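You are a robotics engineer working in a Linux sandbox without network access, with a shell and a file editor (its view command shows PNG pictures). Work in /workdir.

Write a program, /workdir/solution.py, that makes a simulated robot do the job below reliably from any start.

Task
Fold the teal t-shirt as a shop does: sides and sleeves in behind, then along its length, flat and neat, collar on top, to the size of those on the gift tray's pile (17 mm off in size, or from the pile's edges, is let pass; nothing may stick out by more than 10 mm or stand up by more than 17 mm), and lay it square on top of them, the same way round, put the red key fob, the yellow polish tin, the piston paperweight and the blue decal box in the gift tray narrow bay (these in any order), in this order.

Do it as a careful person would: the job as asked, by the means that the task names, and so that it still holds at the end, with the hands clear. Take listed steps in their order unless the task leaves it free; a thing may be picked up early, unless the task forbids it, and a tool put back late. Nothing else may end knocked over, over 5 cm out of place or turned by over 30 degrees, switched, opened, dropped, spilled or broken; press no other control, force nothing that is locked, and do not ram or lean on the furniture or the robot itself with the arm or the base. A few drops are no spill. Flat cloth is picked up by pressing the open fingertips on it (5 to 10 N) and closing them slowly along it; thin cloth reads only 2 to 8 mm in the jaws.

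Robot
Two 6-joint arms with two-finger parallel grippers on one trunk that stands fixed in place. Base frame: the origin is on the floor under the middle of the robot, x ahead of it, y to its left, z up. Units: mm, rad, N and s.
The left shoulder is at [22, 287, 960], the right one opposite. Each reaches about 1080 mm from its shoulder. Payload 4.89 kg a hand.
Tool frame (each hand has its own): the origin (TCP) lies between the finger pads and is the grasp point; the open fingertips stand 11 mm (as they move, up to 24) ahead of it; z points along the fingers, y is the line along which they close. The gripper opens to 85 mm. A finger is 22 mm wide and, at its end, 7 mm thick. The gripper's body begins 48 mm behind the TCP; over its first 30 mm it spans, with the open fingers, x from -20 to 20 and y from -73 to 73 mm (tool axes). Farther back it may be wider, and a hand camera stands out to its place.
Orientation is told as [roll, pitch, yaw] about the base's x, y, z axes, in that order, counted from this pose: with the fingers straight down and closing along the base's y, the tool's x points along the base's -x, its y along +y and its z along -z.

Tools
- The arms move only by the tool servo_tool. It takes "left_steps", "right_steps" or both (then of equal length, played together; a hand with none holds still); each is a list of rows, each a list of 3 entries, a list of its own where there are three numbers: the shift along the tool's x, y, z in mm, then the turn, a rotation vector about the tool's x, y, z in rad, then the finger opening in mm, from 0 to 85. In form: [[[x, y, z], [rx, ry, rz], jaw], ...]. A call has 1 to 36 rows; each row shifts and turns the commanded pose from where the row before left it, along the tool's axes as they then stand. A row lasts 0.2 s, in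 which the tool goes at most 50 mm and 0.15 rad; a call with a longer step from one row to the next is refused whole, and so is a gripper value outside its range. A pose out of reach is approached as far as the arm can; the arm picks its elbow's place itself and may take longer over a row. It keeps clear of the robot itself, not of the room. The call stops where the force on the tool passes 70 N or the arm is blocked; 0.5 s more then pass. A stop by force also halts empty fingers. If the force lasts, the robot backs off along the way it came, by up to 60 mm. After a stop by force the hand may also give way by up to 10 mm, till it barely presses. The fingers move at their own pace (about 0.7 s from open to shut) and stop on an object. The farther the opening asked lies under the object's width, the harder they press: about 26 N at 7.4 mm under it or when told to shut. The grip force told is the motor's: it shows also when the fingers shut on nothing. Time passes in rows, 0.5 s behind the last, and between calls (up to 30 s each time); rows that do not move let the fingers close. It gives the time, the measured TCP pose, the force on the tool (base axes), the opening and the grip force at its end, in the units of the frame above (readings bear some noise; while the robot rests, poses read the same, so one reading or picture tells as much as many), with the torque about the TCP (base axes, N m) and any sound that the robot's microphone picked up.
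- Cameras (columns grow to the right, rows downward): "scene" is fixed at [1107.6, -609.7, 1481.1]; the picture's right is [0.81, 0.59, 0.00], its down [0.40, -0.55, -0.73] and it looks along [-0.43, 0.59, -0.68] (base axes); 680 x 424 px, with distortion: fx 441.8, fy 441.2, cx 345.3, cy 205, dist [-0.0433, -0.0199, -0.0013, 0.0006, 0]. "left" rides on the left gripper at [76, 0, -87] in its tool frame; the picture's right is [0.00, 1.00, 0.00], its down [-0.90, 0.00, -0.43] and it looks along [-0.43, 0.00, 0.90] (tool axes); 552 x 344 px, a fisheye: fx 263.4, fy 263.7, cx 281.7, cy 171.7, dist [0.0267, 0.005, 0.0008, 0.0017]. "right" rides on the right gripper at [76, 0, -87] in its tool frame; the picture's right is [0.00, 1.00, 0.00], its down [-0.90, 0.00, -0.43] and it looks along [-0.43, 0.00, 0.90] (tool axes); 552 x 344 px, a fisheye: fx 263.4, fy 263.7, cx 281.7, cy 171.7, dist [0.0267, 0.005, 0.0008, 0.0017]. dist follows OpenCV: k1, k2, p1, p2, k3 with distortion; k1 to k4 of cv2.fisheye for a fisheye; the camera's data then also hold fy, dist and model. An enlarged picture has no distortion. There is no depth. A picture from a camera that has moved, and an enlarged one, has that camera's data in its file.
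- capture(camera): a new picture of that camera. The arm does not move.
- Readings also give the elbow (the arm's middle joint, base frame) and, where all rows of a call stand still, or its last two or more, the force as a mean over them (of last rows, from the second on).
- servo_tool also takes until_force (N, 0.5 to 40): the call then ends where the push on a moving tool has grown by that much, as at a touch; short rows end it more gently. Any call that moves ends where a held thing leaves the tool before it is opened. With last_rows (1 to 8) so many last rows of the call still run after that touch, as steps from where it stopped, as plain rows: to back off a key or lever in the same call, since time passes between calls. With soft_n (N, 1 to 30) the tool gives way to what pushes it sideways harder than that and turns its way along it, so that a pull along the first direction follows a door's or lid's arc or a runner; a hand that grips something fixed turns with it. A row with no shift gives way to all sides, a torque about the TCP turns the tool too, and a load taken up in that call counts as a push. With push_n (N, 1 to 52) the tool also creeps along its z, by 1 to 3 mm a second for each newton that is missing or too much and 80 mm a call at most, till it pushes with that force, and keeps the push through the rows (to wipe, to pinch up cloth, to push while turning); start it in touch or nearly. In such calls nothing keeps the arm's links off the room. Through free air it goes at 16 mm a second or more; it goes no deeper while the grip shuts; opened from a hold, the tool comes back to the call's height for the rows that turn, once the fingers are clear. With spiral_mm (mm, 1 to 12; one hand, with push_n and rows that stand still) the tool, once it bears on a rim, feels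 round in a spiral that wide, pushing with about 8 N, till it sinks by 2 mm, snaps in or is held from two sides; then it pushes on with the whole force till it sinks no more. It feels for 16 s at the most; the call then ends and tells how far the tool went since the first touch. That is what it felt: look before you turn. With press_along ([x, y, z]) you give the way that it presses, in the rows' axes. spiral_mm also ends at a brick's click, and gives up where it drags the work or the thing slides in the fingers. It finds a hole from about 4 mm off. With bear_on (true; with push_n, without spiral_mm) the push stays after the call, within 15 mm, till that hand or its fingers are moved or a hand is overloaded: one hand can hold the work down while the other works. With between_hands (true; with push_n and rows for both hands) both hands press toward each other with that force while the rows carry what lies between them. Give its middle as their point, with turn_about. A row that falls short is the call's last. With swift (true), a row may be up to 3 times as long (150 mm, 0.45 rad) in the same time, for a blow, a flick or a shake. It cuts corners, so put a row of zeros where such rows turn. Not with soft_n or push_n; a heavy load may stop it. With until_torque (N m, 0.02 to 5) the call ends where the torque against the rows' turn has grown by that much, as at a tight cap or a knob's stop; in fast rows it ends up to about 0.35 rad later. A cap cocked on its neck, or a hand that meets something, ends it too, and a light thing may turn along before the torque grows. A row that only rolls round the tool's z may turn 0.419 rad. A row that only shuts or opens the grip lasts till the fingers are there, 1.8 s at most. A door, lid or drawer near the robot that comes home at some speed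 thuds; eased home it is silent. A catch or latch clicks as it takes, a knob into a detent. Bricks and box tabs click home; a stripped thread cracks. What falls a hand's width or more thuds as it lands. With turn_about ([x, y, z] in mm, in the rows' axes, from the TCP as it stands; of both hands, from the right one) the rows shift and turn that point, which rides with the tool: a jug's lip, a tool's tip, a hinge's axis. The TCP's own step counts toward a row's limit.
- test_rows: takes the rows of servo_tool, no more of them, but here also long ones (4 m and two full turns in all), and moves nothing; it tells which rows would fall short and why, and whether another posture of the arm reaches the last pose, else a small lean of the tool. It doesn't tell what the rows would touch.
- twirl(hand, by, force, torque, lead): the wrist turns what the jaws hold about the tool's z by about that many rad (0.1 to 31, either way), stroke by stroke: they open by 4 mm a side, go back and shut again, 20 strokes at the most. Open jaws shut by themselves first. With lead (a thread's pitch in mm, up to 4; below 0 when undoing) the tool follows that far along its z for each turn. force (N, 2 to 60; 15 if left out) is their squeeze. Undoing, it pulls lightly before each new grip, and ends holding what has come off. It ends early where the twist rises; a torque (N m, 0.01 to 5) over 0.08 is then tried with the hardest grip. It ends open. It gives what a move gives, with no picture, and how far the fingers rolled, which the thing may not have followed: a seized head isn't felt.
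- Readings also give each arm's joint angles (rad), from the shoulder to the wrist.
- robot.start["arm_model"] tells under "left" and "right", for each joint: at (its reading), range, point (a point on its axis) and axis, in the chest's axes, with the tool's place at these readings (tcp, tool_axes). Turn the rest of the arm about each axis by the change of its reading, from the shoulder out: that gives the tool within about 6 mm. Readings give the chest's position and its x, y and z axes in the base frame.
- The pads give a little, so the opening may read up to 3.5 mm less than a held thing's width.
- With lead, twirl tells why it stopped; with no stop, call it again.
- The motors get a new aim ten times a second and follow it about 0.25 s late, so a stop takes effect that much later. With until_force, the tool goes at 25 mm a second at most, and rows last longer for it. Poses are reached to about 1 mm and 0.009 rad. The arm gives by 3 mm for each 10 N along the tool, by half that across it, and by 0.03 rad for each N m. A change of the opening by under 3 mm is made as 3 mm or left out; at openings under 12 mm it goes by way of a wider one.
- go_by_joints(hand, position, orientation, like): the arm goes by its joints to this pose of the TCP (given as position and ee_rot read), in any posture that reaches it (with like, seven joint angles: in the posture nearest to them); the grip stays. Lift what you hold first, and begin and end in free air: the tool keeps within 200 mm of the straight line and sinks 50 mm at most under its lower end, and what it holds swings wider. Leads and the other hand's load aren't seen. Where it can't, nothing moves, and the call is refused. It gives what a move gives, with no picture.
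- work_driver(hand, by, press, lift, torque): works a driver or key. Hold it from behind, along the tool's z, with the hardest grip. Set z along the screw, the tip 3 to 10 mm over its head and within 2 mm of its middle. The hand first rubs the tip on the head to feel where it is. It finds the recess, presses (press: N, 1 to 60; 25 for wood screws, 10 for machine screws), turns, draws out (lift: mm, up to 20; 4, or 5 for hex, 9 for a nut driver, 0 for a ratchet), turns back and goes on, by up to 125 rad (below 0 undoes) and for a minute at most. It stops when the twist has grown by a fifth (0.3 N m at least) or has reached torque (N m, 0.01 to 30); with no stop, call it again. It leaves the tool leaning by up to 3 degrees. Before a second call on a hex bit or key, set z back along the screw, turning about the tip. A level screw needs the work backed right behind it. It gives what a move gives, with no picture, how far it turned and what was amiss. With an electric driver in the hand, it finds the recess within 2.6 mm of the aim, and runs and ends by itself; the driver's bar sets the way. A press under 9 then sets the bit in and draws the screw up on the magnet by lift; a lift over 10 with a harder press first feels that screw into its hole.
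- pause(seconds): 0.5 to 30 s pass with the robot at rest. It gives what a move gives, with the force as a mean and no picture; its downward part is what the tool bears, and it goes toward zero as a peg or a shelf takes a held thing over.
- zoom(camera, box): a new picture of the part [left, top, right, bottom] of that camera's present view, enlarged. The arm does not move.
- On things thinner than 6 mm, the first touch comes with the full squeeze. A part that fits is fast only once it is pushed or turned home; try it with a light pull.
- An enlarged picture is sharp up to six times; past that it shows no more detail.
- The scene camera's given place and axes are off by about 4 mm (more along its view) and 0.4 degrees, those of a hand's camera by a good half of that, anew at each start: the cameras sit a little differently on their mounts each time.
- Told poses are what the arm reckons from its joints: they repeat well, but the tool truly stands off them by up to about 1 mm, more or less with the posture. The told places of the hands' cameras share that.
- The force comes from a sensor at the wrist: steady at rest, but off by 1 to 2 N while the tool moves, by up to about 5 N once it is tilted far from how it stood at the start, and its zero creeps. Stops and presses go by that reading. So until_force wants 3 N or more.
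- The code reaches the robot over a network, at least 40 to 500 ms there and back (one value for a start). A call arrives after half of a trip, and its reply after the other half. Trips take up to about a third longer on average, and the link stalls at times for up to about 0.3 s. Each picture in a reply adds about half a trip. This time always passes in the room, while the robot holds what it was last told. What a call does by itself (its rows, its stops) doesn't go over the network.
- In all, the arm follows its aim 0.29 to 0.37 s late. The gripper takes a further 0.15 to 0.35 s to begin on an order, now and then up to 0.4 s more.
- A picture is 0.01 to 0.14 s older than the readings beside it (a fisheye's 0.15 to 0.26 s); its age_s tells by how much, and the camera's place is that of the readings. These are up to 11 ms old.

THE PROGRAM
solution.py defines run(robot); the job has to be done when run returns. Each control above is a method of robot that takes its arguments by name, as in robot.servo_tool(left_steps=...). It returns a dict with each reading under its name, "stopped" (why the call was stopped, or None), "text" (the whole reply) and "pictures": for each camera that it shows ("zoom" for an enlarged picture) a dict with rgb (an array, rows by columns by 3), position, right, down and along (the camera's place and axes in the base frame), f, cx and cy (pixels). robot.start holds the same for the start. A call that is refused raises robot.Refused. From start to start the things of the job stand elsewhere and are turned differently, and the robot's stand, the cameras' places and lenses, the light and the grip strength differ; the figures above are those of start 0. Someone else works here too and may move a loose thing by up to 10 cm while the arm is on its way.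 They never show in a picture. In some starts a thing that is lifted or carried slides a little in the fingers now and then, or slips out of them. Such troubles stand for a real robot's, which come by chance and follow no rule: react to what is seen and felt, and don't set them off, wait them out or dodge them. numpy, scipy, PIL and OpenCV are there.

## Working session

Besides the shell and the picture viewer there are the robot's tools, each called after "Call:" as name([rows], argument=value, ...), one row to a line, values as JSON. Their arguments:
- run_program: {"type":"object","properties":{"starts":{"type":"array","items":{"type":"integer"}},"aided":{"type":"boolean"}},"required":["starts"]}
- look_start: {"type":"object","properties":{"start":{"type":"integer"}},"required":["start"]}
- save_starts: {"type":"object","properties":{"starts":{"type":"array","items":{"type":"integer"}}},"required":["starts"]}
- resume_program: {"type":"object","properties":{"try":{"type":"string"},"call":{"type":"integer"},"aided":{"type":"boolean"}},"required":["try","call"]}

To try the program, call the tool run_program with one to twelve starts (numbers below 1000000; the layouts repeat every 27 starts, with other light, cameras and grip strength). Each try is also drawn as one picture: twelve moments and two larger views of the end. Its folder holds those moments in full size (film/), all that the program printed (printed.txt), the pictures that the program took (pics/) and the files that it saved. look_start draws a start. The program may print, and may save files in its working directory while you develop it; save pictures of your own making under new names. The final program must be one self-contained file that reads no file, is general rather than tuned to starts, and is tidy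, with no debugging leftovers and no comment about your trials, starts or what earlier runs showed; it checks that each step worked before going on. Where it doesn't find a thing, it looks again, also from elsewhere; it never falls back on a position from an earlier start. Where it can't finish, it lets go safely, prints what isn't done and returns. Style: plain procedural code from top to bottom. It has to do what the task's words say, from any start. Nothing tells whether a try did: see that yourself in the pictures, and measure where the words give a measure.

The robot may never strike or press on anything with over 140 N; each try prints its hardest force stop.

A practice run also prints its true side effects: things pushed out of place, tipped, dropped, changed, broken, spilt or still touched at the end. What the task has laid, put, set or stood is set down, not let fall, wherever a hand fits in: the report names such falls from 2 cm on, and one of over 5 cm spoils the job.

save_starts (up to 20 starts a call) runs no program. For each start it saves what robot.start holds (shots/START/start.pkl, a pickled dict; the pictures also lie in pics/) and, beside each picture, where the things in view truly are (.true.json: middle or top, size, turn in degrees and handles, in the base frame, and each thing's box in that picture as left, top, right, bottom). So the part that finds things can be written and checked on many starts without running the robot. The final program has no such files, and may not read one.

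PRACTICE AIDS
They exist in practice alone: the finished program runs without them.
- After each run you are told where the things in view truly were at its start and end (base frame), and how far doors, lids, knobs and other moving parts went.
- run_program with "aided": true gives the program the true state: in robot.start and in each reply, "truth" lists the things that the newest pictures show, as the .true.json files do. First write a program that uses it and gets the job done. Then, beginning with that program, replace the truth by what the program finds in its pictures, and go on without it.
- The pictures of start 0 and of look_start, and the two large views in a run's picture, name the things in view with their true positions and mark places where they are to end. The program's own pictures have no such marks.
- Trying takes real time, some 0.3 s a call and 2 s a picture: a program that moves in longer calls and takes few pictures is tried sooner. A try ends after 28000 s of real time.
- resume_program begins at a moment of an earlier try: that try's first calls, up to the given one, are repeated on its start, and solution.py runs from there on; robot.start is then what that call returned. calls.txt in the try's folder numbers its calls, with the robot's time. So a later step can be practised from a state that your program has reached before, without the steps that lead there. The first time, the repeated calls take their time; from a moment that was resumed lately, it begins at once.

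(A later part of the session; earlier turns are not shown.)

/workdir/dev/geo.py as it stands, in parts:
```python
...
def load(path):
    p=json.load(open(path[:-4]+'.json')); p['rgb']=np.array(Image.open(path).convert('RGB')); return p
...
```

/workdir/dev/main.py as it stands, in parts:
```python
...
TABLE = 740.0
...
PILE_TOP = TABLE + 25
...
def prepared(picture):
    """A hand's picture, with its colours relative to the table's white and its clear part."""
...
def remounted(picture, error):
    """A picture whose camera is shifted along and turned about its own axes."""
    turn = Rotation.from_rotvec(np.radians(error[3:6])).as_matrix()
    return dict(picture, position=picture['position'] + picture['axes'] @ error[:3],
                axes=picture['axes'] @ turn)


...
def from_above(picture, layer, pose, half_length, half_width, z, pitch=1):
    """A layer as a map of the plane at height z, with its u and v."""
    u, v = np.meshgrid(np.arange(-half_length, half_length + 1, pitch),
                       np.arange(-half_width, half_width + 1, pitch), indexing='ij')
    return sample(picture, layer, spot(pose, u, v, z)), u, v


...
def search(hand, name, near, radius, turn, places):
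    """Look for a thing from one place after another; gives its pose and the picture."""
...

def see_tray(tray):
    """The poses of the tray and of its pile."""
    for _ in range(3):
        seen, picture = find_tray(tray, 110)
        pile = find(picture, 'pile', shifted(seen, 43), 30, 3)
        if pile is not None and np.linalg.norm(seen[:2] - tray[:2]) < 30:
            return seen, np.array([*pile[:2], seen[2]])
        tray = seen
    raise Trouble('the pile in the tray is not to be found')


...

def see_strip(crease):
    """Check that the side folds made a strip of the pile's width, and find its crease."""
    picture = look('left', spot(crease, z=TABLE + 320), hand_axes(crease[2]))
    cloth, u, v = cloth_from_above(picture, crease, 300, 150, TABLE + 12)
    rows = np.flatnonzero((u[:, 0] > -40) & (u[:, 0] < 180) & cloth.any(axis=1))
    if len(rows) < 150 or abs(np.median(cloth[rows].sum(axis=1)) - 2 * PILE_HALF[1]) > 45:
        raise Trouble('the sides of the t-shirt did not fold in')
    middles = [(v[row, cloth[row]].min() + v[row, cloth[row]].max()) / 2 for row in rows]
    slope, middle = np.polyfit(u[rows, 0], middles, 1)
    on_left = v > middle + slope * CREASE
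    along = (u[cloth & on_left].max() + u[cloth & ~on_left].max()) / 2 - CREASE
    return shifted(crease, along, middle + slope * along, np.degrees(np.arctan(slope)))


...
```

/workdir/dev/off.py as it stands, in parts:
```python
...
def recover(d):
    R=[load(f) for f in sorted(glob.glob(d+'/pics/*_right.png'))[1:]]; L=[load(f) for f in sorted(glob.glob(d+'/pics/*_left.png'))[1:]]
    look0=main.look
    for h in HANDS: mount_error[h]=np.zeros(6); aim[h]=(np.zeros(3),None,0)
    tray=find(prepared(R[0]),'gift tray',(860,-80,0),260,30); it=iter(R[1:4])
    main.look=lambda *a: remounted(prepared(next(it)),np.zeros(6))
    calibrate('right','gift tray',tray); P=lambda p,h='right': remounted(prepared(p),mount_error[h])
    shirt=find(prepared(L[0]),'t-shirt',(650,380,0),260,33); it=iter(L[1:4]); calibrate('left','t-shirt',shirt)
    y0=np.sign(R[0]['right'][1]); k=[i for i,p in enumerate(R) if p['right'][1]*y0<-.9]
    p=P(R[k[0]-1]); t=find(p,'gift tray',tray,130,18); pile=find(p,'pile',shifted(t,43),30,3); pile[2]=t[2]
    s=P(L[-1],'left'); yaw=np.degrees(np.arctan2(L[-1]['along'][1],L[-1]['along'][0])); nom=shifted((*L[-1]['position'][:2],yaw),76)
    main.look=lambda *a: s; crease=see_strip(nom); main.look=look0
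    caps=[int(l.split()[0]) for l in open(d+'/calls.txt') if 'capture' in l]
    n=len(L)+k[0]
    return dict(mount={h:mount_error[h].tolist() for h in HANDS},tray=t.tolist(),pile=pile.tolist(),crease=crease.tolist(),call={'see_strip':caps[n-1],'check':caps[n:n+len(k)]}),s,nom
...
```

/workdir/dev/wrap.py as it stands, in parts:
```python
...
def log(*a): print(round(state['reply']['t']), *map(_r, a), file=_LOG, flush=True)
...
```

Call:
run_program(starts=[5001,5002,5003,5006,5009,5010,5012,5015,5016,5018,5020,5025], aided=true)

```text
start 5001: the program ran to its end; ended at 339 s after 131 calls; force stops 0; side effects: none; picture: runs/056_start5001/film.png
truly, at the start (base frame, mm): teal t-shirt middle [877.0, 521.0, 742.0], its own corners (two of the hem, then the upper outer ends) [[643.0, 685.0, 742.0], [646.0, 352.0, 742.0], [993.0, 269.0, 743.0], [989.0, 774.0, 743.0]], the middle of its top edge [1079.0, 522.0, 742.0], 100% lying open; red key fob middle [926.0, -183.0, 748.0], turned 99.0 degrees; gift tray narrow bay top [763.0, 61.0, 744.0], turned -90.0 degrees; yellow polish tin middle [649.0, -153.0, 751.0], turned 140.0 degrees; piston paperweight middle [735.0, -177.0, 759.0], turned -135.0 degrees; blue decal box middle [853.0, -312.0, 750.0], turned -103.0 degrees
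truly, at the end (base frame, mm): teal t-shirt middle [950.0, 60.0, 777.0], its own corners (two of the hem, then the upper outer ends) [[1031.0, 84.0, 770.0], [1028.0, 53.0, 772.0], [1015.0, 96.0, 786.0], [989.0, 58.0, 777.0]], the middle of its top edge [1056.0, 67.0, 766.0], 27% lying open; red key fob middle [761.0, -31.0, 752.0], turned 179.0 degrees; gift tray narrow bay top [763.0, 61.0, 744.0], turned -91.0 degrees; yellow polish tin middle [764.0, 95.0, 755.0], turned 141.0 degrees; piston paperweight middle [765.0, 161.0, 763.0], turned -137.0 degrees; blue decal box middle [765.0, 33.0, 754.0], turned -91.0 degrees

start 5002: the program ran to its end; ended at 309 s after 123 calls; force stops 0; side effects: none; picture: runs/056_start5002/film.png
truly, at the start (base frame, mm): teal t-shirt middle [892.0, 385.0, 742.0], its own corners (two of the hem, then the upper outer ends) [[673.0, 568.0, 742.0], [649.0, 236.0, 742.0], [989.0, 125.0, 743.0], [1025.0, 629.0, 743.0]], the middle of its top edge [1095.0, 371.0, 742.0], 100% lying open; red key fob middle [902.0, -243.0, 748.0], turned -65.0 degrees; gift tray narrow bay top [741.0, -52.0, 744.0], turned -90.0 degrees; yellow polish tin middle [710.0, -288.0, 751.0], turned -20.0 degrees; piston paperweight middle [706.0, -384.0, 759.0], turned 70.0 degrees; blue decal box middle [867.0, -334.0, 750.0], turned -103.0 degrees
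truly, at the end (base frame, mm): teal t-shirt middle [933.0, -47.0, 776.0], its own corners (two of the hem, then the upper outer ends) [[1011.0, -20.0, 781.0], [1021.0, -74.0, 771.0], [981.0, -2.0, 779.0], [976.0, -46.0, 770.0]], the middle of its top edge [1052.0, -45.0, 765.0], 30% lying open; red key fob middle [743.0, -134.0, 752.0], turned 0.0 degrees; gift tray narrow bay top [741.0, -52.0, 744.0], turned -90.0 degrees; yellow polish tin middle [741.0, -12.0, 755.0], turned -19.0 degrees; piston paperweight middle [744.0, 50.0, 763.0], turned 69.0 degrees; blue decal box middle [743.0, -74.0, 754.0], turned -91.0 degrees

start 5003: the program ran to its end; ended at 325 s after 137 calls; force stops 0; side effects: none; picture: runs/056_start5003/film.png
truly, at the start (base frame, mm): teal t-shirt middle [889.0, 436.0, 742.0], its own corners (two of the hem, then the upper outer ends) [[675.0, 626.0, 742.0], [641.0, 295.0, 742.0], [976.0, 173.0, 743.0], [1029.0, 675.0, 743.0]], the middle of its top edge [1090.0, 415.0, 742.0], 100% lying open; red key fob middle [817.0, -199.0, 748.0], turned 2.0 degrees; gift tray narrow bay top [691.0, -1.0, 744.0], turned -90.0 degrees; yellow polish tin middle [691.0, -217.0, 751.0], turned -83.0 degrees; piston paperweight middle [715.0, -303.0, 759.0], turned -123.0 degrees; blue decal box middle [852.0, -286.0, 750.0], turned -167.0 degrees
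truly, at the end (base frame, mm): teal t-shirt middle [879.0, 1.0, 776.0], its own corners (two of the hem, then the upper outer ends) [[967.0, 9.0, 773.0], [978.0, -32.0, 771.0], [925.0, 57.0, 779.0], [939.0, -20.0, 777.0]], the middle of its top edge [992.0, 3.0, 766.0], 27% lying open; red key fob middle [686.0, -98.0, 752.0], turned 90.0 degrees; gift tray narrow bay top [691.0, -1.0, 744.0], turned -90.0 degrees; yellow polish tin middle [691.0, 35.0, 755.0], turned -82.0 degrees; piston paperweight middle [694.0, 102.0, 763.0], turned -124.0 degrees; blue decal box middle [689.0, -45.0, 754.0], turned -90.0 degrees

start 5006: the program ran to its end; ended at 342 s after 120 calls; force stops 0; side effects: none; picture: runs/056_start5006/film.png
truly, at the start (base frame, mm): teal t-shirt middle [846.0, 434.0, 742.0], its own corners (two of the hem, then the upper outer ends) [[624.0, 614.0, 742.0], [605.0, 282.0, 742.0], [945.0, 176.0, 743.0], [974.0, 680.0, 743.0]], the middle of its top edge [1048.0, 423.0, 742.0], 100% lying open; red key fob middle [814.0, -247.0, 748.0], turned -65.0 degrees; gift tray narrow bay top [752.0, -48.0, 744.0], turned -86.0 degrees; yellow polish tin middle [639.0, -191.0, 751.0], turned 49.0 degrees; piston paperweight middle [724.0, -314.0, 759.0], turned -168.0 degrees; blue decal box middle [916.0, -260.0, 750.0], turned -133.0 degrees; gift tray middle [907.0, -37.0, 751.0], turned -86.0 degrees; folded teal t-shirt middle [949.0, -32.0, 754.0], turned -86.0 degrees
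truly, at the end (base frame, mm): teal t-shirt middle [940.0, -35.0, 776.0], its own corners (two of the hem, then the upper outer ends) [[1022.0, 4.0, 770.0], [1032.0, -58.0, 774.0], [990.0, 11.0, 781.0], [989.0, -52.0, 771.0]], the middle of its top edge [1056.0, -42.0, 766.0], 29% lying open; red key fob middle [759.0, -136.0, 752.0], turned 4.0 degrees; gift tray narrow bay top [752.0, -48.0, 744.0], turned -86.0 degrees; yellow polish tin middle [749.0, -15.0, 755.0], turned 53.0 degrees; piston paperweight middle [745.0, 52.0, 763.0], turned -164.0 degrees; blue decal box middle [753.0, -76.0, 754.0], turned -86.0 degrees

start 5009: the program ran to its end; ended at 393 s after 145 calls; force stops 0; side effects: none; picture: runs/056_start5009/film.png
truly, at the start (base frame, mm): teal t-shirt middle [886.0, 397.0, 742.0], its own corners (two of the hem, then the upper outer ends) [[669.0, 583.0, 742.0], [640.0, 252.0, 742.0], [977.0, 136.0, 743.0], [1022.0, 638.0, 743.0]], the middle of its top edge [1087.0, 379.0, 742.0], 100% lying open; red key fob middle [822.0, -276.0, 748.0], turned -91.0 degrees; gift tray narrow bay top [695.0, -23.0, 744.0], turned -94.0 degrees; yellow polish tin middle [694.0, -374.0, 751.0], turned -166.0 degrees; piston paperweight middle [733.0, -293.0, 759.0], turned -141.0 degrees; blue decal box middle [827.0, -349.0, 750.0], turned 123.0 degrees; gift tray middle [850.0, -34.0, 751.0], turned -94.0 degrees; folded teal t-shirt middle [893.0, -35.0, 754.0], turned -94.0 degrees
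truly, at the end (base frame, mm): teal t-shirt middle [889.0, -32.0, 776.0], its own corners (two of the hem, then the upper outer ends) [[965.0, -33.0, 775.0], [971.0, -65.0, 776.0], [938.0, 16.0, 778.0], [954.0, -64.0, 770.0]], the middle of its top edge [1002.0, -46.0, 766.0], 29% lying open; red key fob middle [698.0, -42.0, 752.0], turned -94.0 degrees; gift tray narrow bay top [695.0, -23.0, 744.0], turned -94.0 degrees; yellow polish tin middle [699.0, 16.0, 755.0], turned -171.0 degrees; piston paperweight middle [705.0, 78.0, 763.0], turned -146.0 degrees; blue decal box middle [691.0, -89.0, 754.0], turned 86.0 degrees

start 5010: the program ran to its end; ended at 281 s after 122 calls; force stops 0; side effects: none; picture: runs/056_start5010/film.png
truly, at the start (base frame, mm): teal t-shirt middle [864.0, 450.0, 742.0], its own corners (two of the hem, then the upper outer ends) [[634.0, 620.0, 742.0], [629.0, 287.0, 742.0], [974.0, 195.0, 743.0], [982.0, 700.0, 743.0]], the middle of its top edge [1066.0, 446.0, 742.0], 100% lying open; red key fob middle [845.0, -265.0, 748.0], turned -93.0 degrees; gift tray narrow bay top [740.0, -27.0, 744.0], turned -96.0 degrees; yellow polish tin middle [711.0, -283.0, 751.0], turned -106.0 degrees; piston paperweight middle [683.0, -389.0, 759.0], turned 179.0 degrees; blue decal box middle [914.0, -338.0, 750.0], turned -103.0 degrees; gift tray middle [895.0, -42.0, 751.0], turned -96.0 degrees; folded teal t-shirt middle [937.0, -45.0, 754.0], turned -96.0 degrees
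truly, at the end (base frame, mm): teal t-shirt middle [933.0, -41.0, 776.0], its own corners (two of the hem, then the upper outer ends) [[1018.0, -35.0, 779.0], [1020.0, -77.0, 773.0], [992.0, -4.0, 780.0], [987.0, -53.0, 771.0]], the middle of its top edge [1049.0, -50.0, 766.0], 28% lying open; red key fob middle [735.0, -103.0, 752.0], turned -6.0 degrees; gift tray narrow bay top [742.0, -26.0, 744.0], turned -96.0 degrees; yellow polish tin middle [745.0, 14.0, 755.0], turned -112.0 degrees; piston paperweight middle [753.0, 75.0, 763.0], turned 172.0 degrees; blue decal box middle [739.0, -47.0, 754.0], turned -96.0 degrees

start 5012: the program ran to its end; ended at 490 s after 201 calls; force stops 0; side effects: none; picture: runs/056_start5012/film.png
truly, at the start (base frame, mm): teal t-shirt middle [866.0, 413.0, 742.0], its own corners (two of the hem, then the upper outer ends) [[627.0, 570.0, 742.0], [641.0, 237.0, 742.0], [990.0, 165.0, 743.0], [970.0, 670.0, 743.0]], the middle of its top edge [1068.0, 421.0, 742.0], 100% lying open; red key fob middle [755.0, -251.0, 748.0], turned -164.0 degrees; gift tray narrow bay top [776.0, -53.0, 744.0], turned -90.0 degrees; yellow polish tin middle [646.0, -288.0, 751.0], turned -89.0 degrees; piston paperweight middle [789.0, -342.0, 759.0], turned -79.0 degrees; blue decal box middle [837.0, -419.0, 750.0], turned 118.0 degrees; gift tray middle [932.0, -53.0, 751.0], turned -90.0 degrees
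truly, at the end (base frame, mm): teal t-shirt middle [968.0, -43.0, 777.0], its own corners (two of the hem, then the upper outer ends) [[1046.0, -36.0, 772.0], [1041.0, -73.0, 774.0], [1010.0, 12.0, 784.0], [1017.0, -51.0, 779.0]], the middle of its top edge [1081.0, -35.0, 766.0], 28% lying open; red key fob middle [778.0, -147.0, 752.0], turned -179.0 degrees; gift tray narrow bay top [776.0, -51.0, 744.0], turned -89.0 degrees; yellow polish tin middle [773.0, -20.0, 755.0], turned -90.0 degrees; piston paperweight middle [775.0, 49.0, 765.0], turned -135.0 degrees; blue decal box middle [775.0, -82.0, 754.0], turned 91.0 degrees

start 5015: the program ran to its end; ended at 333 s after 134 calls; force stops 0; side effects: none; picture: runs/056_start5015/film.png
truly, at the start (base frame, mm): teal t-shirt middle [963.0, 442.0, 742.0], its own corners (two of the hem, then the upper outer ends) [[740.0, 620.0, 742.0], [723.0, 288.0, 742.0], [1064.0, 184.0, 743.0], [1090.0, 688.0, 743.0]], the middle of its top edge [1165.0, 432.0, 742.0], 100% lying open; red key fob middle [949.0, -274.0, 748.0], turned -138.0 degrees; gift tray narrow bay top [795.0, -64.0, 744.0], turned -84.0 degrees; yellow polish tin middle [837.0, -273.0, 751.0], turned -144.0 degrees; piston paperweight middle [747.0, -363.0, 759.0], turned 17.0 degrees; blue decal box middle [889.0, -363.0, 750.0], turned -3.0 degrees
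truly, at the end (base frame, mm): teal t-shirt middle [986.0, -39.0, 776.0], its own corners (two of the hem, then the upper outer ends) [[1074.0, -2.0, 768.0], [1056.0, -60.0, 769.0], [1030.0, 17.0, 780.0], [1059.0, -47.0, 769.0]], the middle of its top edge [1098.0, -24.0, 766.0], 29% lying open; red key fob middle [805.0, -156.0, 752.0], turned -174.0 degrees; gift tray narrow bay top [795.0, -64.0, 744.0], turned -84.0 degrees; yellow polish tin middle [791.0, -28.0, 755.0], turned -138.0 degrees; piston paperweight middle [786.0, 37.0, 763.0], turned 23.0 degrees; blue decal box middle [798.0, -89.0, 754.0], turned -83.0 degrees

start 5016: the program ran to its end; ended at 297 s after 120 calls; force stops 0; side effects: none; picture: runs/056_start5016/film.png
truly, at the start (base frame, mm): teal t-shirt middle [847.0, 446.0, 742.0], its own corners (two of the hem, then the upper outer ends) [[615.0, 612.0, 742.0], [615.0, 279.0, 742.0], [961.0, 193.0, 743.0], [961.0, 698.0, 743.0]], the middle of its top edge [1049.0, 446.0, 742.0], 100% lying open; red key fob middle [837.0, -283.0, 748.0], turned 172.0 degrees; gift tray narrow bay top [719.0, -53.0, 744.0], turned -90.0 degrees; yellow polish tin middle [698.0, -267.0, 751.0], turned -52.0 degrees; piston paperweight middle [695.0, -406.0, 759.0], turned -178.0 degrees; blue decal box middle [781.0, -400.0, 750.0], turned -142.0 degrees
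truly, at the end (base frame, mm): teal t-shirt middle [907.0, -51.0, 777.0], its own corners (two of the hem, then the upper outer ends) [[974.0, -47.0, 770.0], [980.0, -62.0, 766.0], [959.0, 2.0, 781.0], [938.0, -59.0, 781.0]], the middle of its top edge [1023.0, -52.0, 766.0], 29% lying open; red key fob middle [720.0, -145.0, 752.0], turned -179.0 degrees; gift tray narrow bay top [719.0, -53.0, 744.0], turned -90.0 degrees; yellow polish tin middle [720.0, -17.0, 755.0], turned -51.0 degrees; piston paperweight middle [721.0, 47.0, 763.0], turned -177.0 degrees; blue decal box middle [719.0, -78.0, 754.0], turned -90.0 degrees

start 5018: the program ran to its end; ended at 315 s after 119 calls; force stops 0; side effects: none; picture: runs/056_start5018/film.png
truly, at the start (base frame, mm): teal t-shirt middle [889.0, 470.0, 742.0], its own corners (two of the hem, then the upper outer ends) [[641.0, 611.0, 742.0], [677.0, 280.0, 742.0], [1031.0, 232.0, 743.0], [975.0, 733.0, 742.0]], the middle of its top edge [1091.0, 493.0, 742.0], 100% lying open; red key fob middle [850.0, -178.0, 748.0], turned -95.0 degrees; gift tray narrow bay top [691.0, 23.0, 744.0], turned -93.0 degrees; yellow polish tin middle [652.0, -200.0, 751.0], turned 108.0 degrees; piston paperweight middle [648.0, -294.0, 759.0], turned 59.0 degrees; blue decal box middle [778.0, -347.0, 750.0], turned -154.0 degrees
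truly, at the end (base frame, mm): teal t-shirt middle [881.0, 13.0, 776.0], its own corners (two of the hem, then the upper outer ends) [[969.0, 35.0, 772.0], [970.0, -17.0, 769.0], [929.0, 58.0, 779.0], [922.0, 12.0, 769.0]], the middle of its top edge [996.0, -5.0, 767.0], 29% lying open; red key fob middle [689.0, -65.0, 752.0], turned 177.0 degrees; gift tray narrow bay top [691.0, 23.0, 744.0], turned -93.0 degrees; yellow polish tin middle [693.0, 60.0, 755.0], turned 104.0 degrees; piston paperweight middle [698.0, 124.0, 763.0], turned 56.0 degrees; blue decal box middle [692.0, -1.0, 754.0], turned -93.0 degrees

start 5020: the program ran to its end; ended at 321 s after 122 calls; force stops 0; side effects: none; picture: runs/056_start5020/film.png
truly, at the start (base frame, mm): teal t-shirt middle [840.0, 391.0, 742.0], its own corners (two of the hem, then the upper outer ends) [[604.0, 552.0, 742.0], [612.0, 219.0, 742.0], [959.0, 141.0, 743.0], [948.0, 646.0, 743.0]], the middle of its top edge [1042.0, 395.0, 742.0], 100% lying open; red key fob middle [898.0, -251.0, 748.0], turned -114.0 degrees; gift tray narrow bay top [748.0, -32.0, 744.0], turned -92.0 degrees; yellow polish tin middle [673.0, -267.0, 751.0], turned 46.0 degrees; piston paperweight middle [718.0, -360.0, 759.0], turned -176.0 degrees; blue decal box middle [800.0, -338.0, 750.0], turned 30.0 degrees
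truly, at the end (base frame, mm): teal t-shirt middle [937.0, -35.0, 776.0], its own corners (two of the hem, then the upper outer ends) [[1017.0, -22.0, 773.0], [1010.0, -55.0, 770.0], [990.0, 9.0, 786.0], [972.0, -49.0, 774.0]], the middle of its top edge [1052.0, -39.0, 766.0], 29% lying open; red key fob middle [744.0, -117.0, 752.0], turned 178.0 degrees; gift tray narrow bay top [748.0, -32.0, 744.0], turned -92.0 degrees; yellow polish tin middle [749.0, 9.0, 755.0], turned 46.0 degrees; piston paperweight middle [752.0, 70.0, 763.0], turned -178.0 degrees; blue decal box middle [750.0, -53.0, 754.0], turned 87.0 degrees

start 5025: the program ran to its end; ended at 495 s after 170 calls; force stops 0; side effects: none; picture: runs/056_start5025/film.png
truly, at the start (base frame, mm): teal t-shirt middle [962.0, 338.0, 742.0], its own corners (two of the hem, then the upper outer ends) [[751.0, 530.0, 742.0], [713.0, 199.0, 742.0], [1047.0, 75.0, 743.0], [1105.0, 576.0, 743.0]], the middle of its top edge [1164.0, 315.0, 742.0], 100% lying open; red key fob middle [901.0, -319.0, 748.0], turned 127.0 degrees; gift tray narrow bay top [807.0, -96.0, 744.0], turned -93.0 degrees; yellow polish tin middle [705.0, -327.0, 751.0], turned 15.0 degrees; piston paperweight middle [757.0, -420.0, 759.0], turned -101.0 degrees; blue decal box middle [911.0, -430.0, 750.0], turned -126.0 degrees
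truly, at the end (base frame, mm): teal t-shirt middle [1001.0, -107.0, 775.0], its own corners (two of the hem, then the upper outer ends) [[1084.0, -67.0, 775.0], [1090.0, -160.0, 769.0], [1063.0, -80.0, 782.0], [1068.0, -80.0, 775.0]], the middle of its top edge [1113.0, -141.0, 766.0], 30% lying open; red key fob middle [805.0, -189.0, 752.0], turned 177.0 degrees; gift tray narrow bay top [808.0, -96.0, 744.0], turned -93.0 degrees; yellow polish tin middle [810.0, -60.0, 755.0], turned 11.0 degrees; piston paperweight middle [814.0, 5.0, 763.0], turned -110.0 degrees; blue decal box middle [806.0, -121.0, 754.0], turned -93.0 degrees
```

```bash
cd /workdir/dev; cat > nt.py <<'E'
import sys,glob,re
for d in sorted(glob.glob(f'/workdir/runs/{sys.argv[1]}_start*'),key=lambda d:int(d.split('start')[1])):
    o=[d.split('start')[1]]
    for l in open(d+'/log.txt'):
        w=l.split()
        if ' cloth u' in l: o.append('['+' '.join(w[3:8]).replace('.0','')+']')
        elif ' skyline' in l: o.append(f"sky{w[2][:3]}/{w[6][:3]}@{round(float(w[4]))}")
        elif w[1]=='pat': o.append('pat'+w[2][0].upper()+w[4])
        elif w[1]=='push_sides_in': o.append('PUSH'+w[3])
        elif w[1]=='pick_up': o.append(w[2][0])
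        elif w[1] in('STOP','SOUND'): o.append(l[:80])
    print(*o[:1],*o[2:],open(d+'/printed.txt').read()[:200])
E
python3 nt.py 056; cat ver.py
```

```text
5001 patR57 [-113 110 v -102 82] PUSH62 sky797/797@11 [-116 107 v -91 88] sky797/797@8 T T T T 
5002 patR52 [-114 116 v -96 99] PUSH57 sky800/799@72 patL65 [-114 117 v -94 99] sky796/795@49 T T T T 
5003 patR52 [-117 110 v -92 101] PUSH56 sky797/796@57 [-117 110 v -92 94] sky797/796@58 T T T 244 STOP 98 stopped in row 21 (right hand): the held thing left the tool; the co F T 286 STOP 117 stopped in row 9 (right hand): the held thing left the tool; the co T 
5006 patR52 [-115 113 v -109 87] PUSH57 sky796/795@41 [-115 113 v -98 88] sky797/795@46 T T T T 
5009 patR52 [-113 116 v -96 98] PUSH57 sky796/796@72 [-112 117 v -96 94] sky796/796@72 T T T 280 STOP 99 stopped in row 17 (right hand): the held thing left the tool; the co T T T 
5010 patR58 [-111 119 v -95 89] sky793/793@72 T T T T 
5012 patR58 [-113 112 v -89 92] sky802/799@45 patL68 [-113 112 v -89 95] sky800/798@56 patL78 [-113 112 v -88 96] sky799/796@56 F T 292 STOP 108 stopped in row 9 (right hand): the held thing left the tool; the co T T T T 
5015 patR58 [-114 111 v -94 102] PUSH62 sky798/796@69 patL70 [-114 110 v -92 100] sky796/796@-72 T T T T 
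5016 patR52 [-116 114 v -97 90] sky795/796@54 T T T 226 STOP 89 stopped in row 6 (right hand): the held thing left the tool; the com T T 
5018 patR52 [-113 112 v -101 94] PUSH56 sky794/793@-67 [-114 112 v -94 93] sky794/793@-70 T T T T 
5020 patR52 [-116 111 v -91 98] PUSH56 sky798/797@43 patL64 [-116 112 v -92 97] sky796/793@16 T T T T 
5025 patR58 [-114 115 v -124 95] PUSH63 sky801/797@72 patL71 [-115 115 v -107 95] PUSH76 sky804/804@-72 patR84 [-114 114 v -105 95] PUSH89 sky803/800@-72 patR97 [-114 114 v -102 95] sky800/796@72 F T T T T 
import glob,sys,os
from geo import load
import main
from main import *
ims=[];ends=[]
for d in sorted(glob.glob(f'../runs/{sys.argv[1]}_start*'),key=lambda d:int(d.split('start')[1])):
    name=d.split('start')[1]
    R=[load(f) for f in sorted(glob.glob(d+'/pics/*_right.png'))[1:]]
    mount_error['right']=np.zeros(6); aim['right']=(np.zeros(3),None,0)
    tray=find(prepared(R[0]),'gift tray',(860,-80,0),260,30); it=iter(R[1:4])
    main.look=lambda *a: remounted(prepared(next(it)),np.zeros(6))
    calibrate('right','gift tray',tray); P=lambda p: remounted(prepared(p),mount_error['right'])
    y0=np.sign(R[0]['right'][1]); k=[i for i,p in enumerate(R) if p['right'][1]*y0<-.9]
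    p=P(R[k[0]-1]); t=find(p,'gift tray',tray,130,18); pile=find(p,'pile',shifted(t,43),30,3); pile[2]=t[2]
    p=P(R[k[-1]]); cloth,u,v=cloth_from_above(p,pile,155,140,PILE_TOP+16)
    w=[int(cloth[155+a].sum()) for a in (-100,-50,0,50,85)]
    print(name,'squarings',len(k)-1,'u',u[cloth].min(),u[cloth].max(),'v',v[cloth].min(),v[cloth].max(),'size',np.ptp(u[cloth]),np.ptp(v[cloth]),'widths',w,'| printed:',repr(open(d+'/printed.txt').read()[:150]))
    im=np.ascontiguousarray(from_above(p,p['rgb'],pile,150,140,PILE_TOP+12)[0]); cv2.rectangle(im,(46,36),(234,264),(255,0,0),1)
    im=np.ascontiguousarray(im[::-1,::-1]); cv2.putText(im,name,(2,14),0,.5,(255,0,255),1); ims.append(im)
    p=P(R[-2]); im=np.ascontiguousarray(from_above(p,p['rgb'],shifted(tray,-20),230,175,TABLE+22,1.25)[0][::-1,::-1]); ends.append(im)
n=6
while len(ims)%n: ims.append(ims[0]*0); ends.append(ends[0]*0)
cv2.imwrite('o.png',np.vstack([np.hstack(a[i:i+n]) for i in range(0,len(ims),n) for a in (ims,ends)])[...,::-1])
```

```bash
cd /workdir/dev; python3 ver.py 056
```

```text
5001 patR57 [-113 110 v -102 82] PUSH62 sky797/797@11 [-116 107 v -91 88] sky797/797@8 T T T T 
5002 patR52 [-114 116 v -96 99] PUSH57 sky800/799@72 patL65 [-114 117 v -94 99] sky796/795@49 T T T T 
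5003 patR52 [-117 110 v -92 101] PUSH56 sky797/796@57 [-117 110 v -92 94] sky797/796@58 T T T 244 STOP 98 stopped in row 21 (right hand): the held thing left the tool; the co F T 286 STOP 117 stopped in row 9 (right hand): the held thing left the tool; the co T 
5006 patR52 [-115 113 v -109 87] PUSH57 sky796/795@41 [-115 113 v -98 88] sky797/795@46 T T T T 
5009 patR52 [-113 116 v -96 98] PUSH57 sky796/796@72 [-112 117 v -96 94] sky796/796@72 T T T 280 STOP 99 stopped in row 17 (right hand): the held thing left the tool; the co T T T 
5010 patR58 [-111 119 v -95 89] sky793/793@72 T T T T 
5012 patR58 [-113 112 v -89 92] sky802/799@45 patL68 [-113 112 v -89 95] sky800/798@56 patL78 [-113 112 v -88 96] sky799/796@56 F T 292 STOP 108 stopped in row 9 (right hand): the held thing left the tool; the co T T T T 
5015 patR58 [-114 111 v -94 102] PUSH62 sky798/796@69 patL70 [-114 110 v -92 100] sky796/796@-72 T T T T 
5016 patR52 [-116 114 v -97 90] sky795/796@54 T T T 226 STOP 89 stopped in row 6 (right hand): the held thing left the tool; the com T T 
5018 patR52 [-113 112 v -101 94] PUSH56 sky794/793@-67 [-114 112 v -94 93] sky794/793@-70 T T T T 
5020 patR52 [-116 111 v -91 98] PUSH56 sky798/797@43 patL64 [-116 112 v -92 97] sky796/793@16 T T T T 
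5025 patR58 [-114 115 v -124 95] PUSH63 sky801/797@72 patL71 [-115 115 v -107 95] PUSH76 sky804/804@-72 patR84 [-114 114 v -105 95] PUSH89 sky803/800@-72 patR97 [-114 114 v -102 95] sky800/796@72 F T T T T 
5001 squarings 1 u -116 107 v -91 88 size 223 179 widths [168, 170, 177, 176, 159] | printed: ''
5002 squarings 1 u -114 117 v -94 99 size 231 193 widths [181, 188, 191, 193, 185] | printed: ''
5003 squarings 1 u -117 110 v -92 94 size 227 186 widths [169, 175, 182, 186, 180] | printed: ''
5006 squarings 1 u -115 113 v -98 88 size 228 186 widths [172, 179, 182, 186, 176] | printed: ''
5009 squarings 1 u -112 117 v -96 94 size 229 190 widths [178, 178, 185, 188, 188] | printed: ''
5010 squarings 0 u -111 119 v -95 89 size 230 184 widths [165, 168, 178, 184, 173] | printed: ''
5012 squarings 2 u -113 112 v -88 96 size 225 184 widths [165, 175, 181, 183, 177] | printed: ''
5015 squarings 1 u -114 110 v -92 100 size 224 192 widths [171, 178, 188, 193, 185] | printed: ''
5016 squarings 0 u -116 114 v -97 90 size 230 187 widths [173, 175, 179, 186, 180] | printed: ''
5018 squarings 1 u -114 112 v -94 93 size 226 187 widths [180, 182, 185, 186, 176] | printed: ''
5020 squarings 1 u -116 112 v -92 97 size 228 189 widths [179, 180, 186, 188, 180] | printed: ''
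5025 squarings 3 u -114 114 v -102 95 size 228 197 widths [181, 186, 195, 192, 181] | printed: ''
```

View /workdir/dev/o.png

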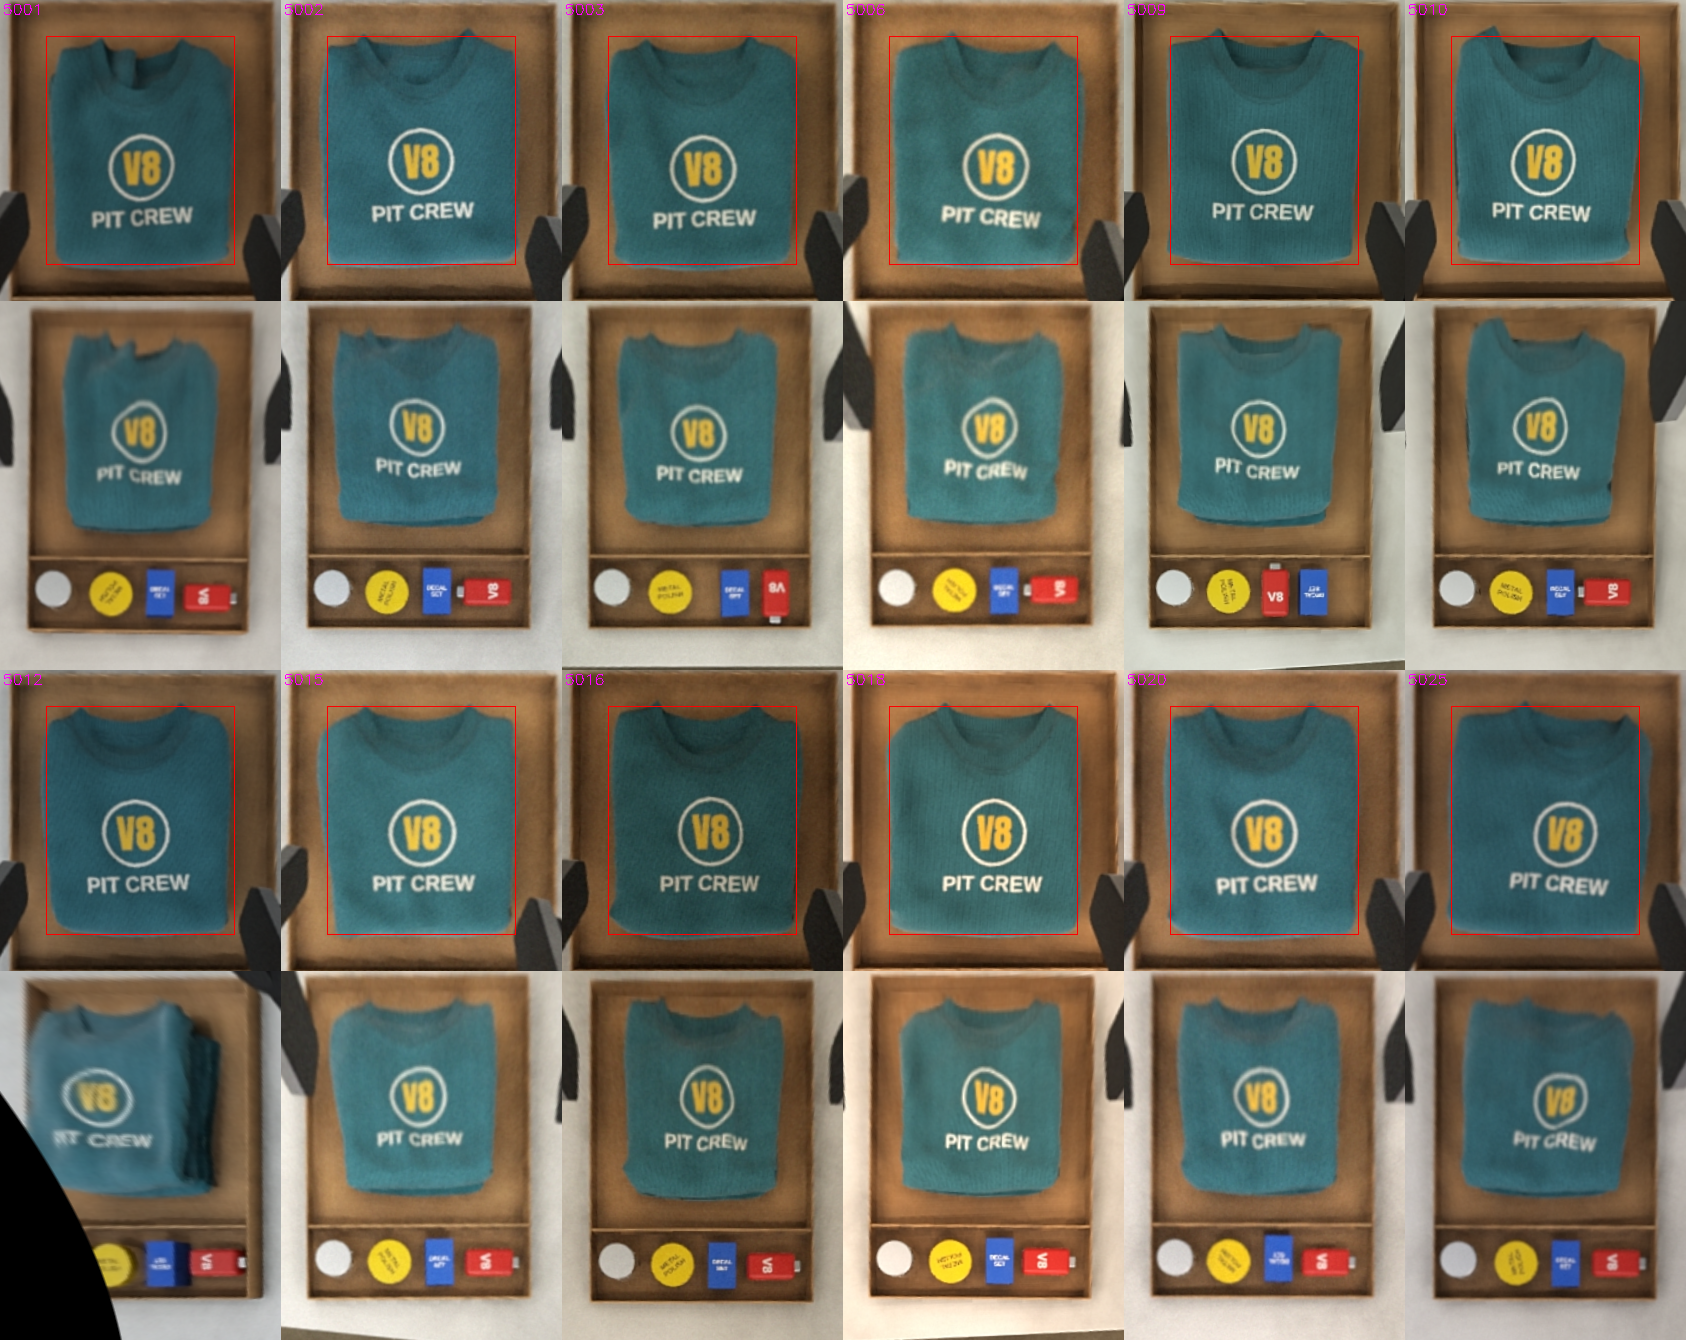

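```bash
cd /workdir/dev; cat > seq2.py <<'E'
import glob,sys,re
from geo import load
from main import *
rows=[]
for a in sys.argv[1:]:
    d=f'../runs/{a}'; L=open(d+'/log.txt').read().split('\n')
    g=lambda key:[l for l in L if l.split()[1:2]==[key]]
    mount={l.split()[2]:np.array(eval(l[l.index('['):])) for l in g('calib')}
    pile=np.array(eval(re.search(r'\[\[.*\]\]',g('see_tray')[-1])[0])[1]); crease=np.array(eval(re.search(r'\[.*?\]',g('see_strip')[-1])[0]))
    p=remounted(prepared(load(sorted(glob.glob(d+'/pics/*_left.png'))[-1])),mount['left'])
    ims=[cv2.resize(np.ascontiguousarray(from_above(p,p['rgb'],crease,260,140,TABLE+12)[0][::-1,::-1]),(243,451))]
    R=[load(f) for f in sorted(glob.glob(d+'/pics/*_right.png'))[1:]]; y0=np.sign(R[0]['right'][1])
    for p in [p for p in R if p['right'][1]*y0<-.9][:4]:
        p=remounted(prepared(p),mount['right']); im=np.ascontiguousarray(from_above(p,p['rgb'],pile,150,140,PILE_TOP+12)[0]); cv2.rectangle(im,(46,36),(234,264),(255,0,0),1)
        ims.append(cv2.resize(im[::-1,::-1],(421,451),interpolation=cv2.INTER_CUBIC))
    rows.append(np.hstack(ims))
w=max(r.shape[1] for r in rows); cv2.imwrite('o.png',np.vstack([np.pad(r,((0,0),(0,w-r.shape[1]),(0,0))) for r in rows])[...,::-1])
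E
python3 seq2.py 056_start5025 056_start5001; grep -v "pic\|find" ../runs/056_start5025/log.txt | head -32 | cut -c1-260
```

```text
17 calib right [0.42, -1.29, -4.74, -0.04, -0.16, 0.11]
31 calib left [-0.09, 0.89, 2.24, -0.11, -0.0, -0.08]
34 table_edge 645.54 call 19 gap 85.3
40 feel left True [781.3, 339.1, 753.4] [-0.1, 0.3, 2.3]
46 bring_in_reach [631.3, 232.9, 12.1] call 25 gap 85.3
54 feel left True [1032.1, 234.1, 766.5] [-0.3, -0.6, 1.6]
56 feel right True [657.4, 147.8, 767.4] [-0.8, -1.6, 3.4]
62 gaps [3.6, 4.0] call 30
69 gaps [3.6, 3.6] call 31
79 gaps [3.6, 3.6] call 33
80 gaps [3.6, 3.6] call 34
84 fold_sides [771.1, 265.5, 6.9] call 35 gap 85.3
86 see_tray [[964.3, -105.5, -3.1], [1008.2, -106.1, -3.1]] call 37 gap 85.3
92 feel right False [764.5, -94.4, 773.7] [-0.7, 0.1, 0.4]
99 slide_tray [878.7, -77.6, -3.1] call 41 gap 26.0
102 see_tray [[880.7, -79.4, -3.3], [924.9, -80.3, -3.3]] call 43 gap 85.3
104 cloth u -146 225 v -99 98 widths 122 189 190 191 188 185 182 177
104 see_strip [765.8, 267.6, 7.5] call 45 {'corners': [[621.0, 148.0, 681.0], [996.0, 208.0, 757.0], [967.0, 381.0, 755.0], [615.0, 315.0, 663.0]], 'top_z': 766.0, 'own_corners': [[647.0, 265.0, 671.0], [634.0, 206.0, 672.0], [894.0, 339.0, 745.0], [879.0, 254
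112 feel left True [758.0, 324.4, 761.9] [0.7, 1.1, 3.2]
114 feel right True [773.2, 210.3, 762.9] [-0.5, -0.6, 2.0]
118 gaps [8.0, 7.6] call 50
122 gaps [7.1, 7.6] call 51
128 gaps [7.1, 7.1] call 52
133 gaps [7.1, 7.1] call 53
138 fold_onto_pile None call 54 gap 85.3
166 pat right call 58
166 pat_flat None call 58 gap 85.3
170 cloth u -114 115 v -124 95 widths 178 186 187 197 204 210 211 210
170 check_shirt None call 60 {'corners': [[1004.0, -210.0, 773.0], [1029.0, -3.0, 788.0], [825.0, 19.0, 771.0], [806.0, -161.0, 775.0]], 'top_z': 797.0, 'own_corners': [[999.0, -45.0, 776.0], [1009.0, -147.0, 768.0], [979.0, -57.0, 782.0], [983.0, -57.0, 775.0
194 push_sides_in call 63
205 skyline 801.0 at 72.0 true 797.0 call 68
227 pat left call 71
```

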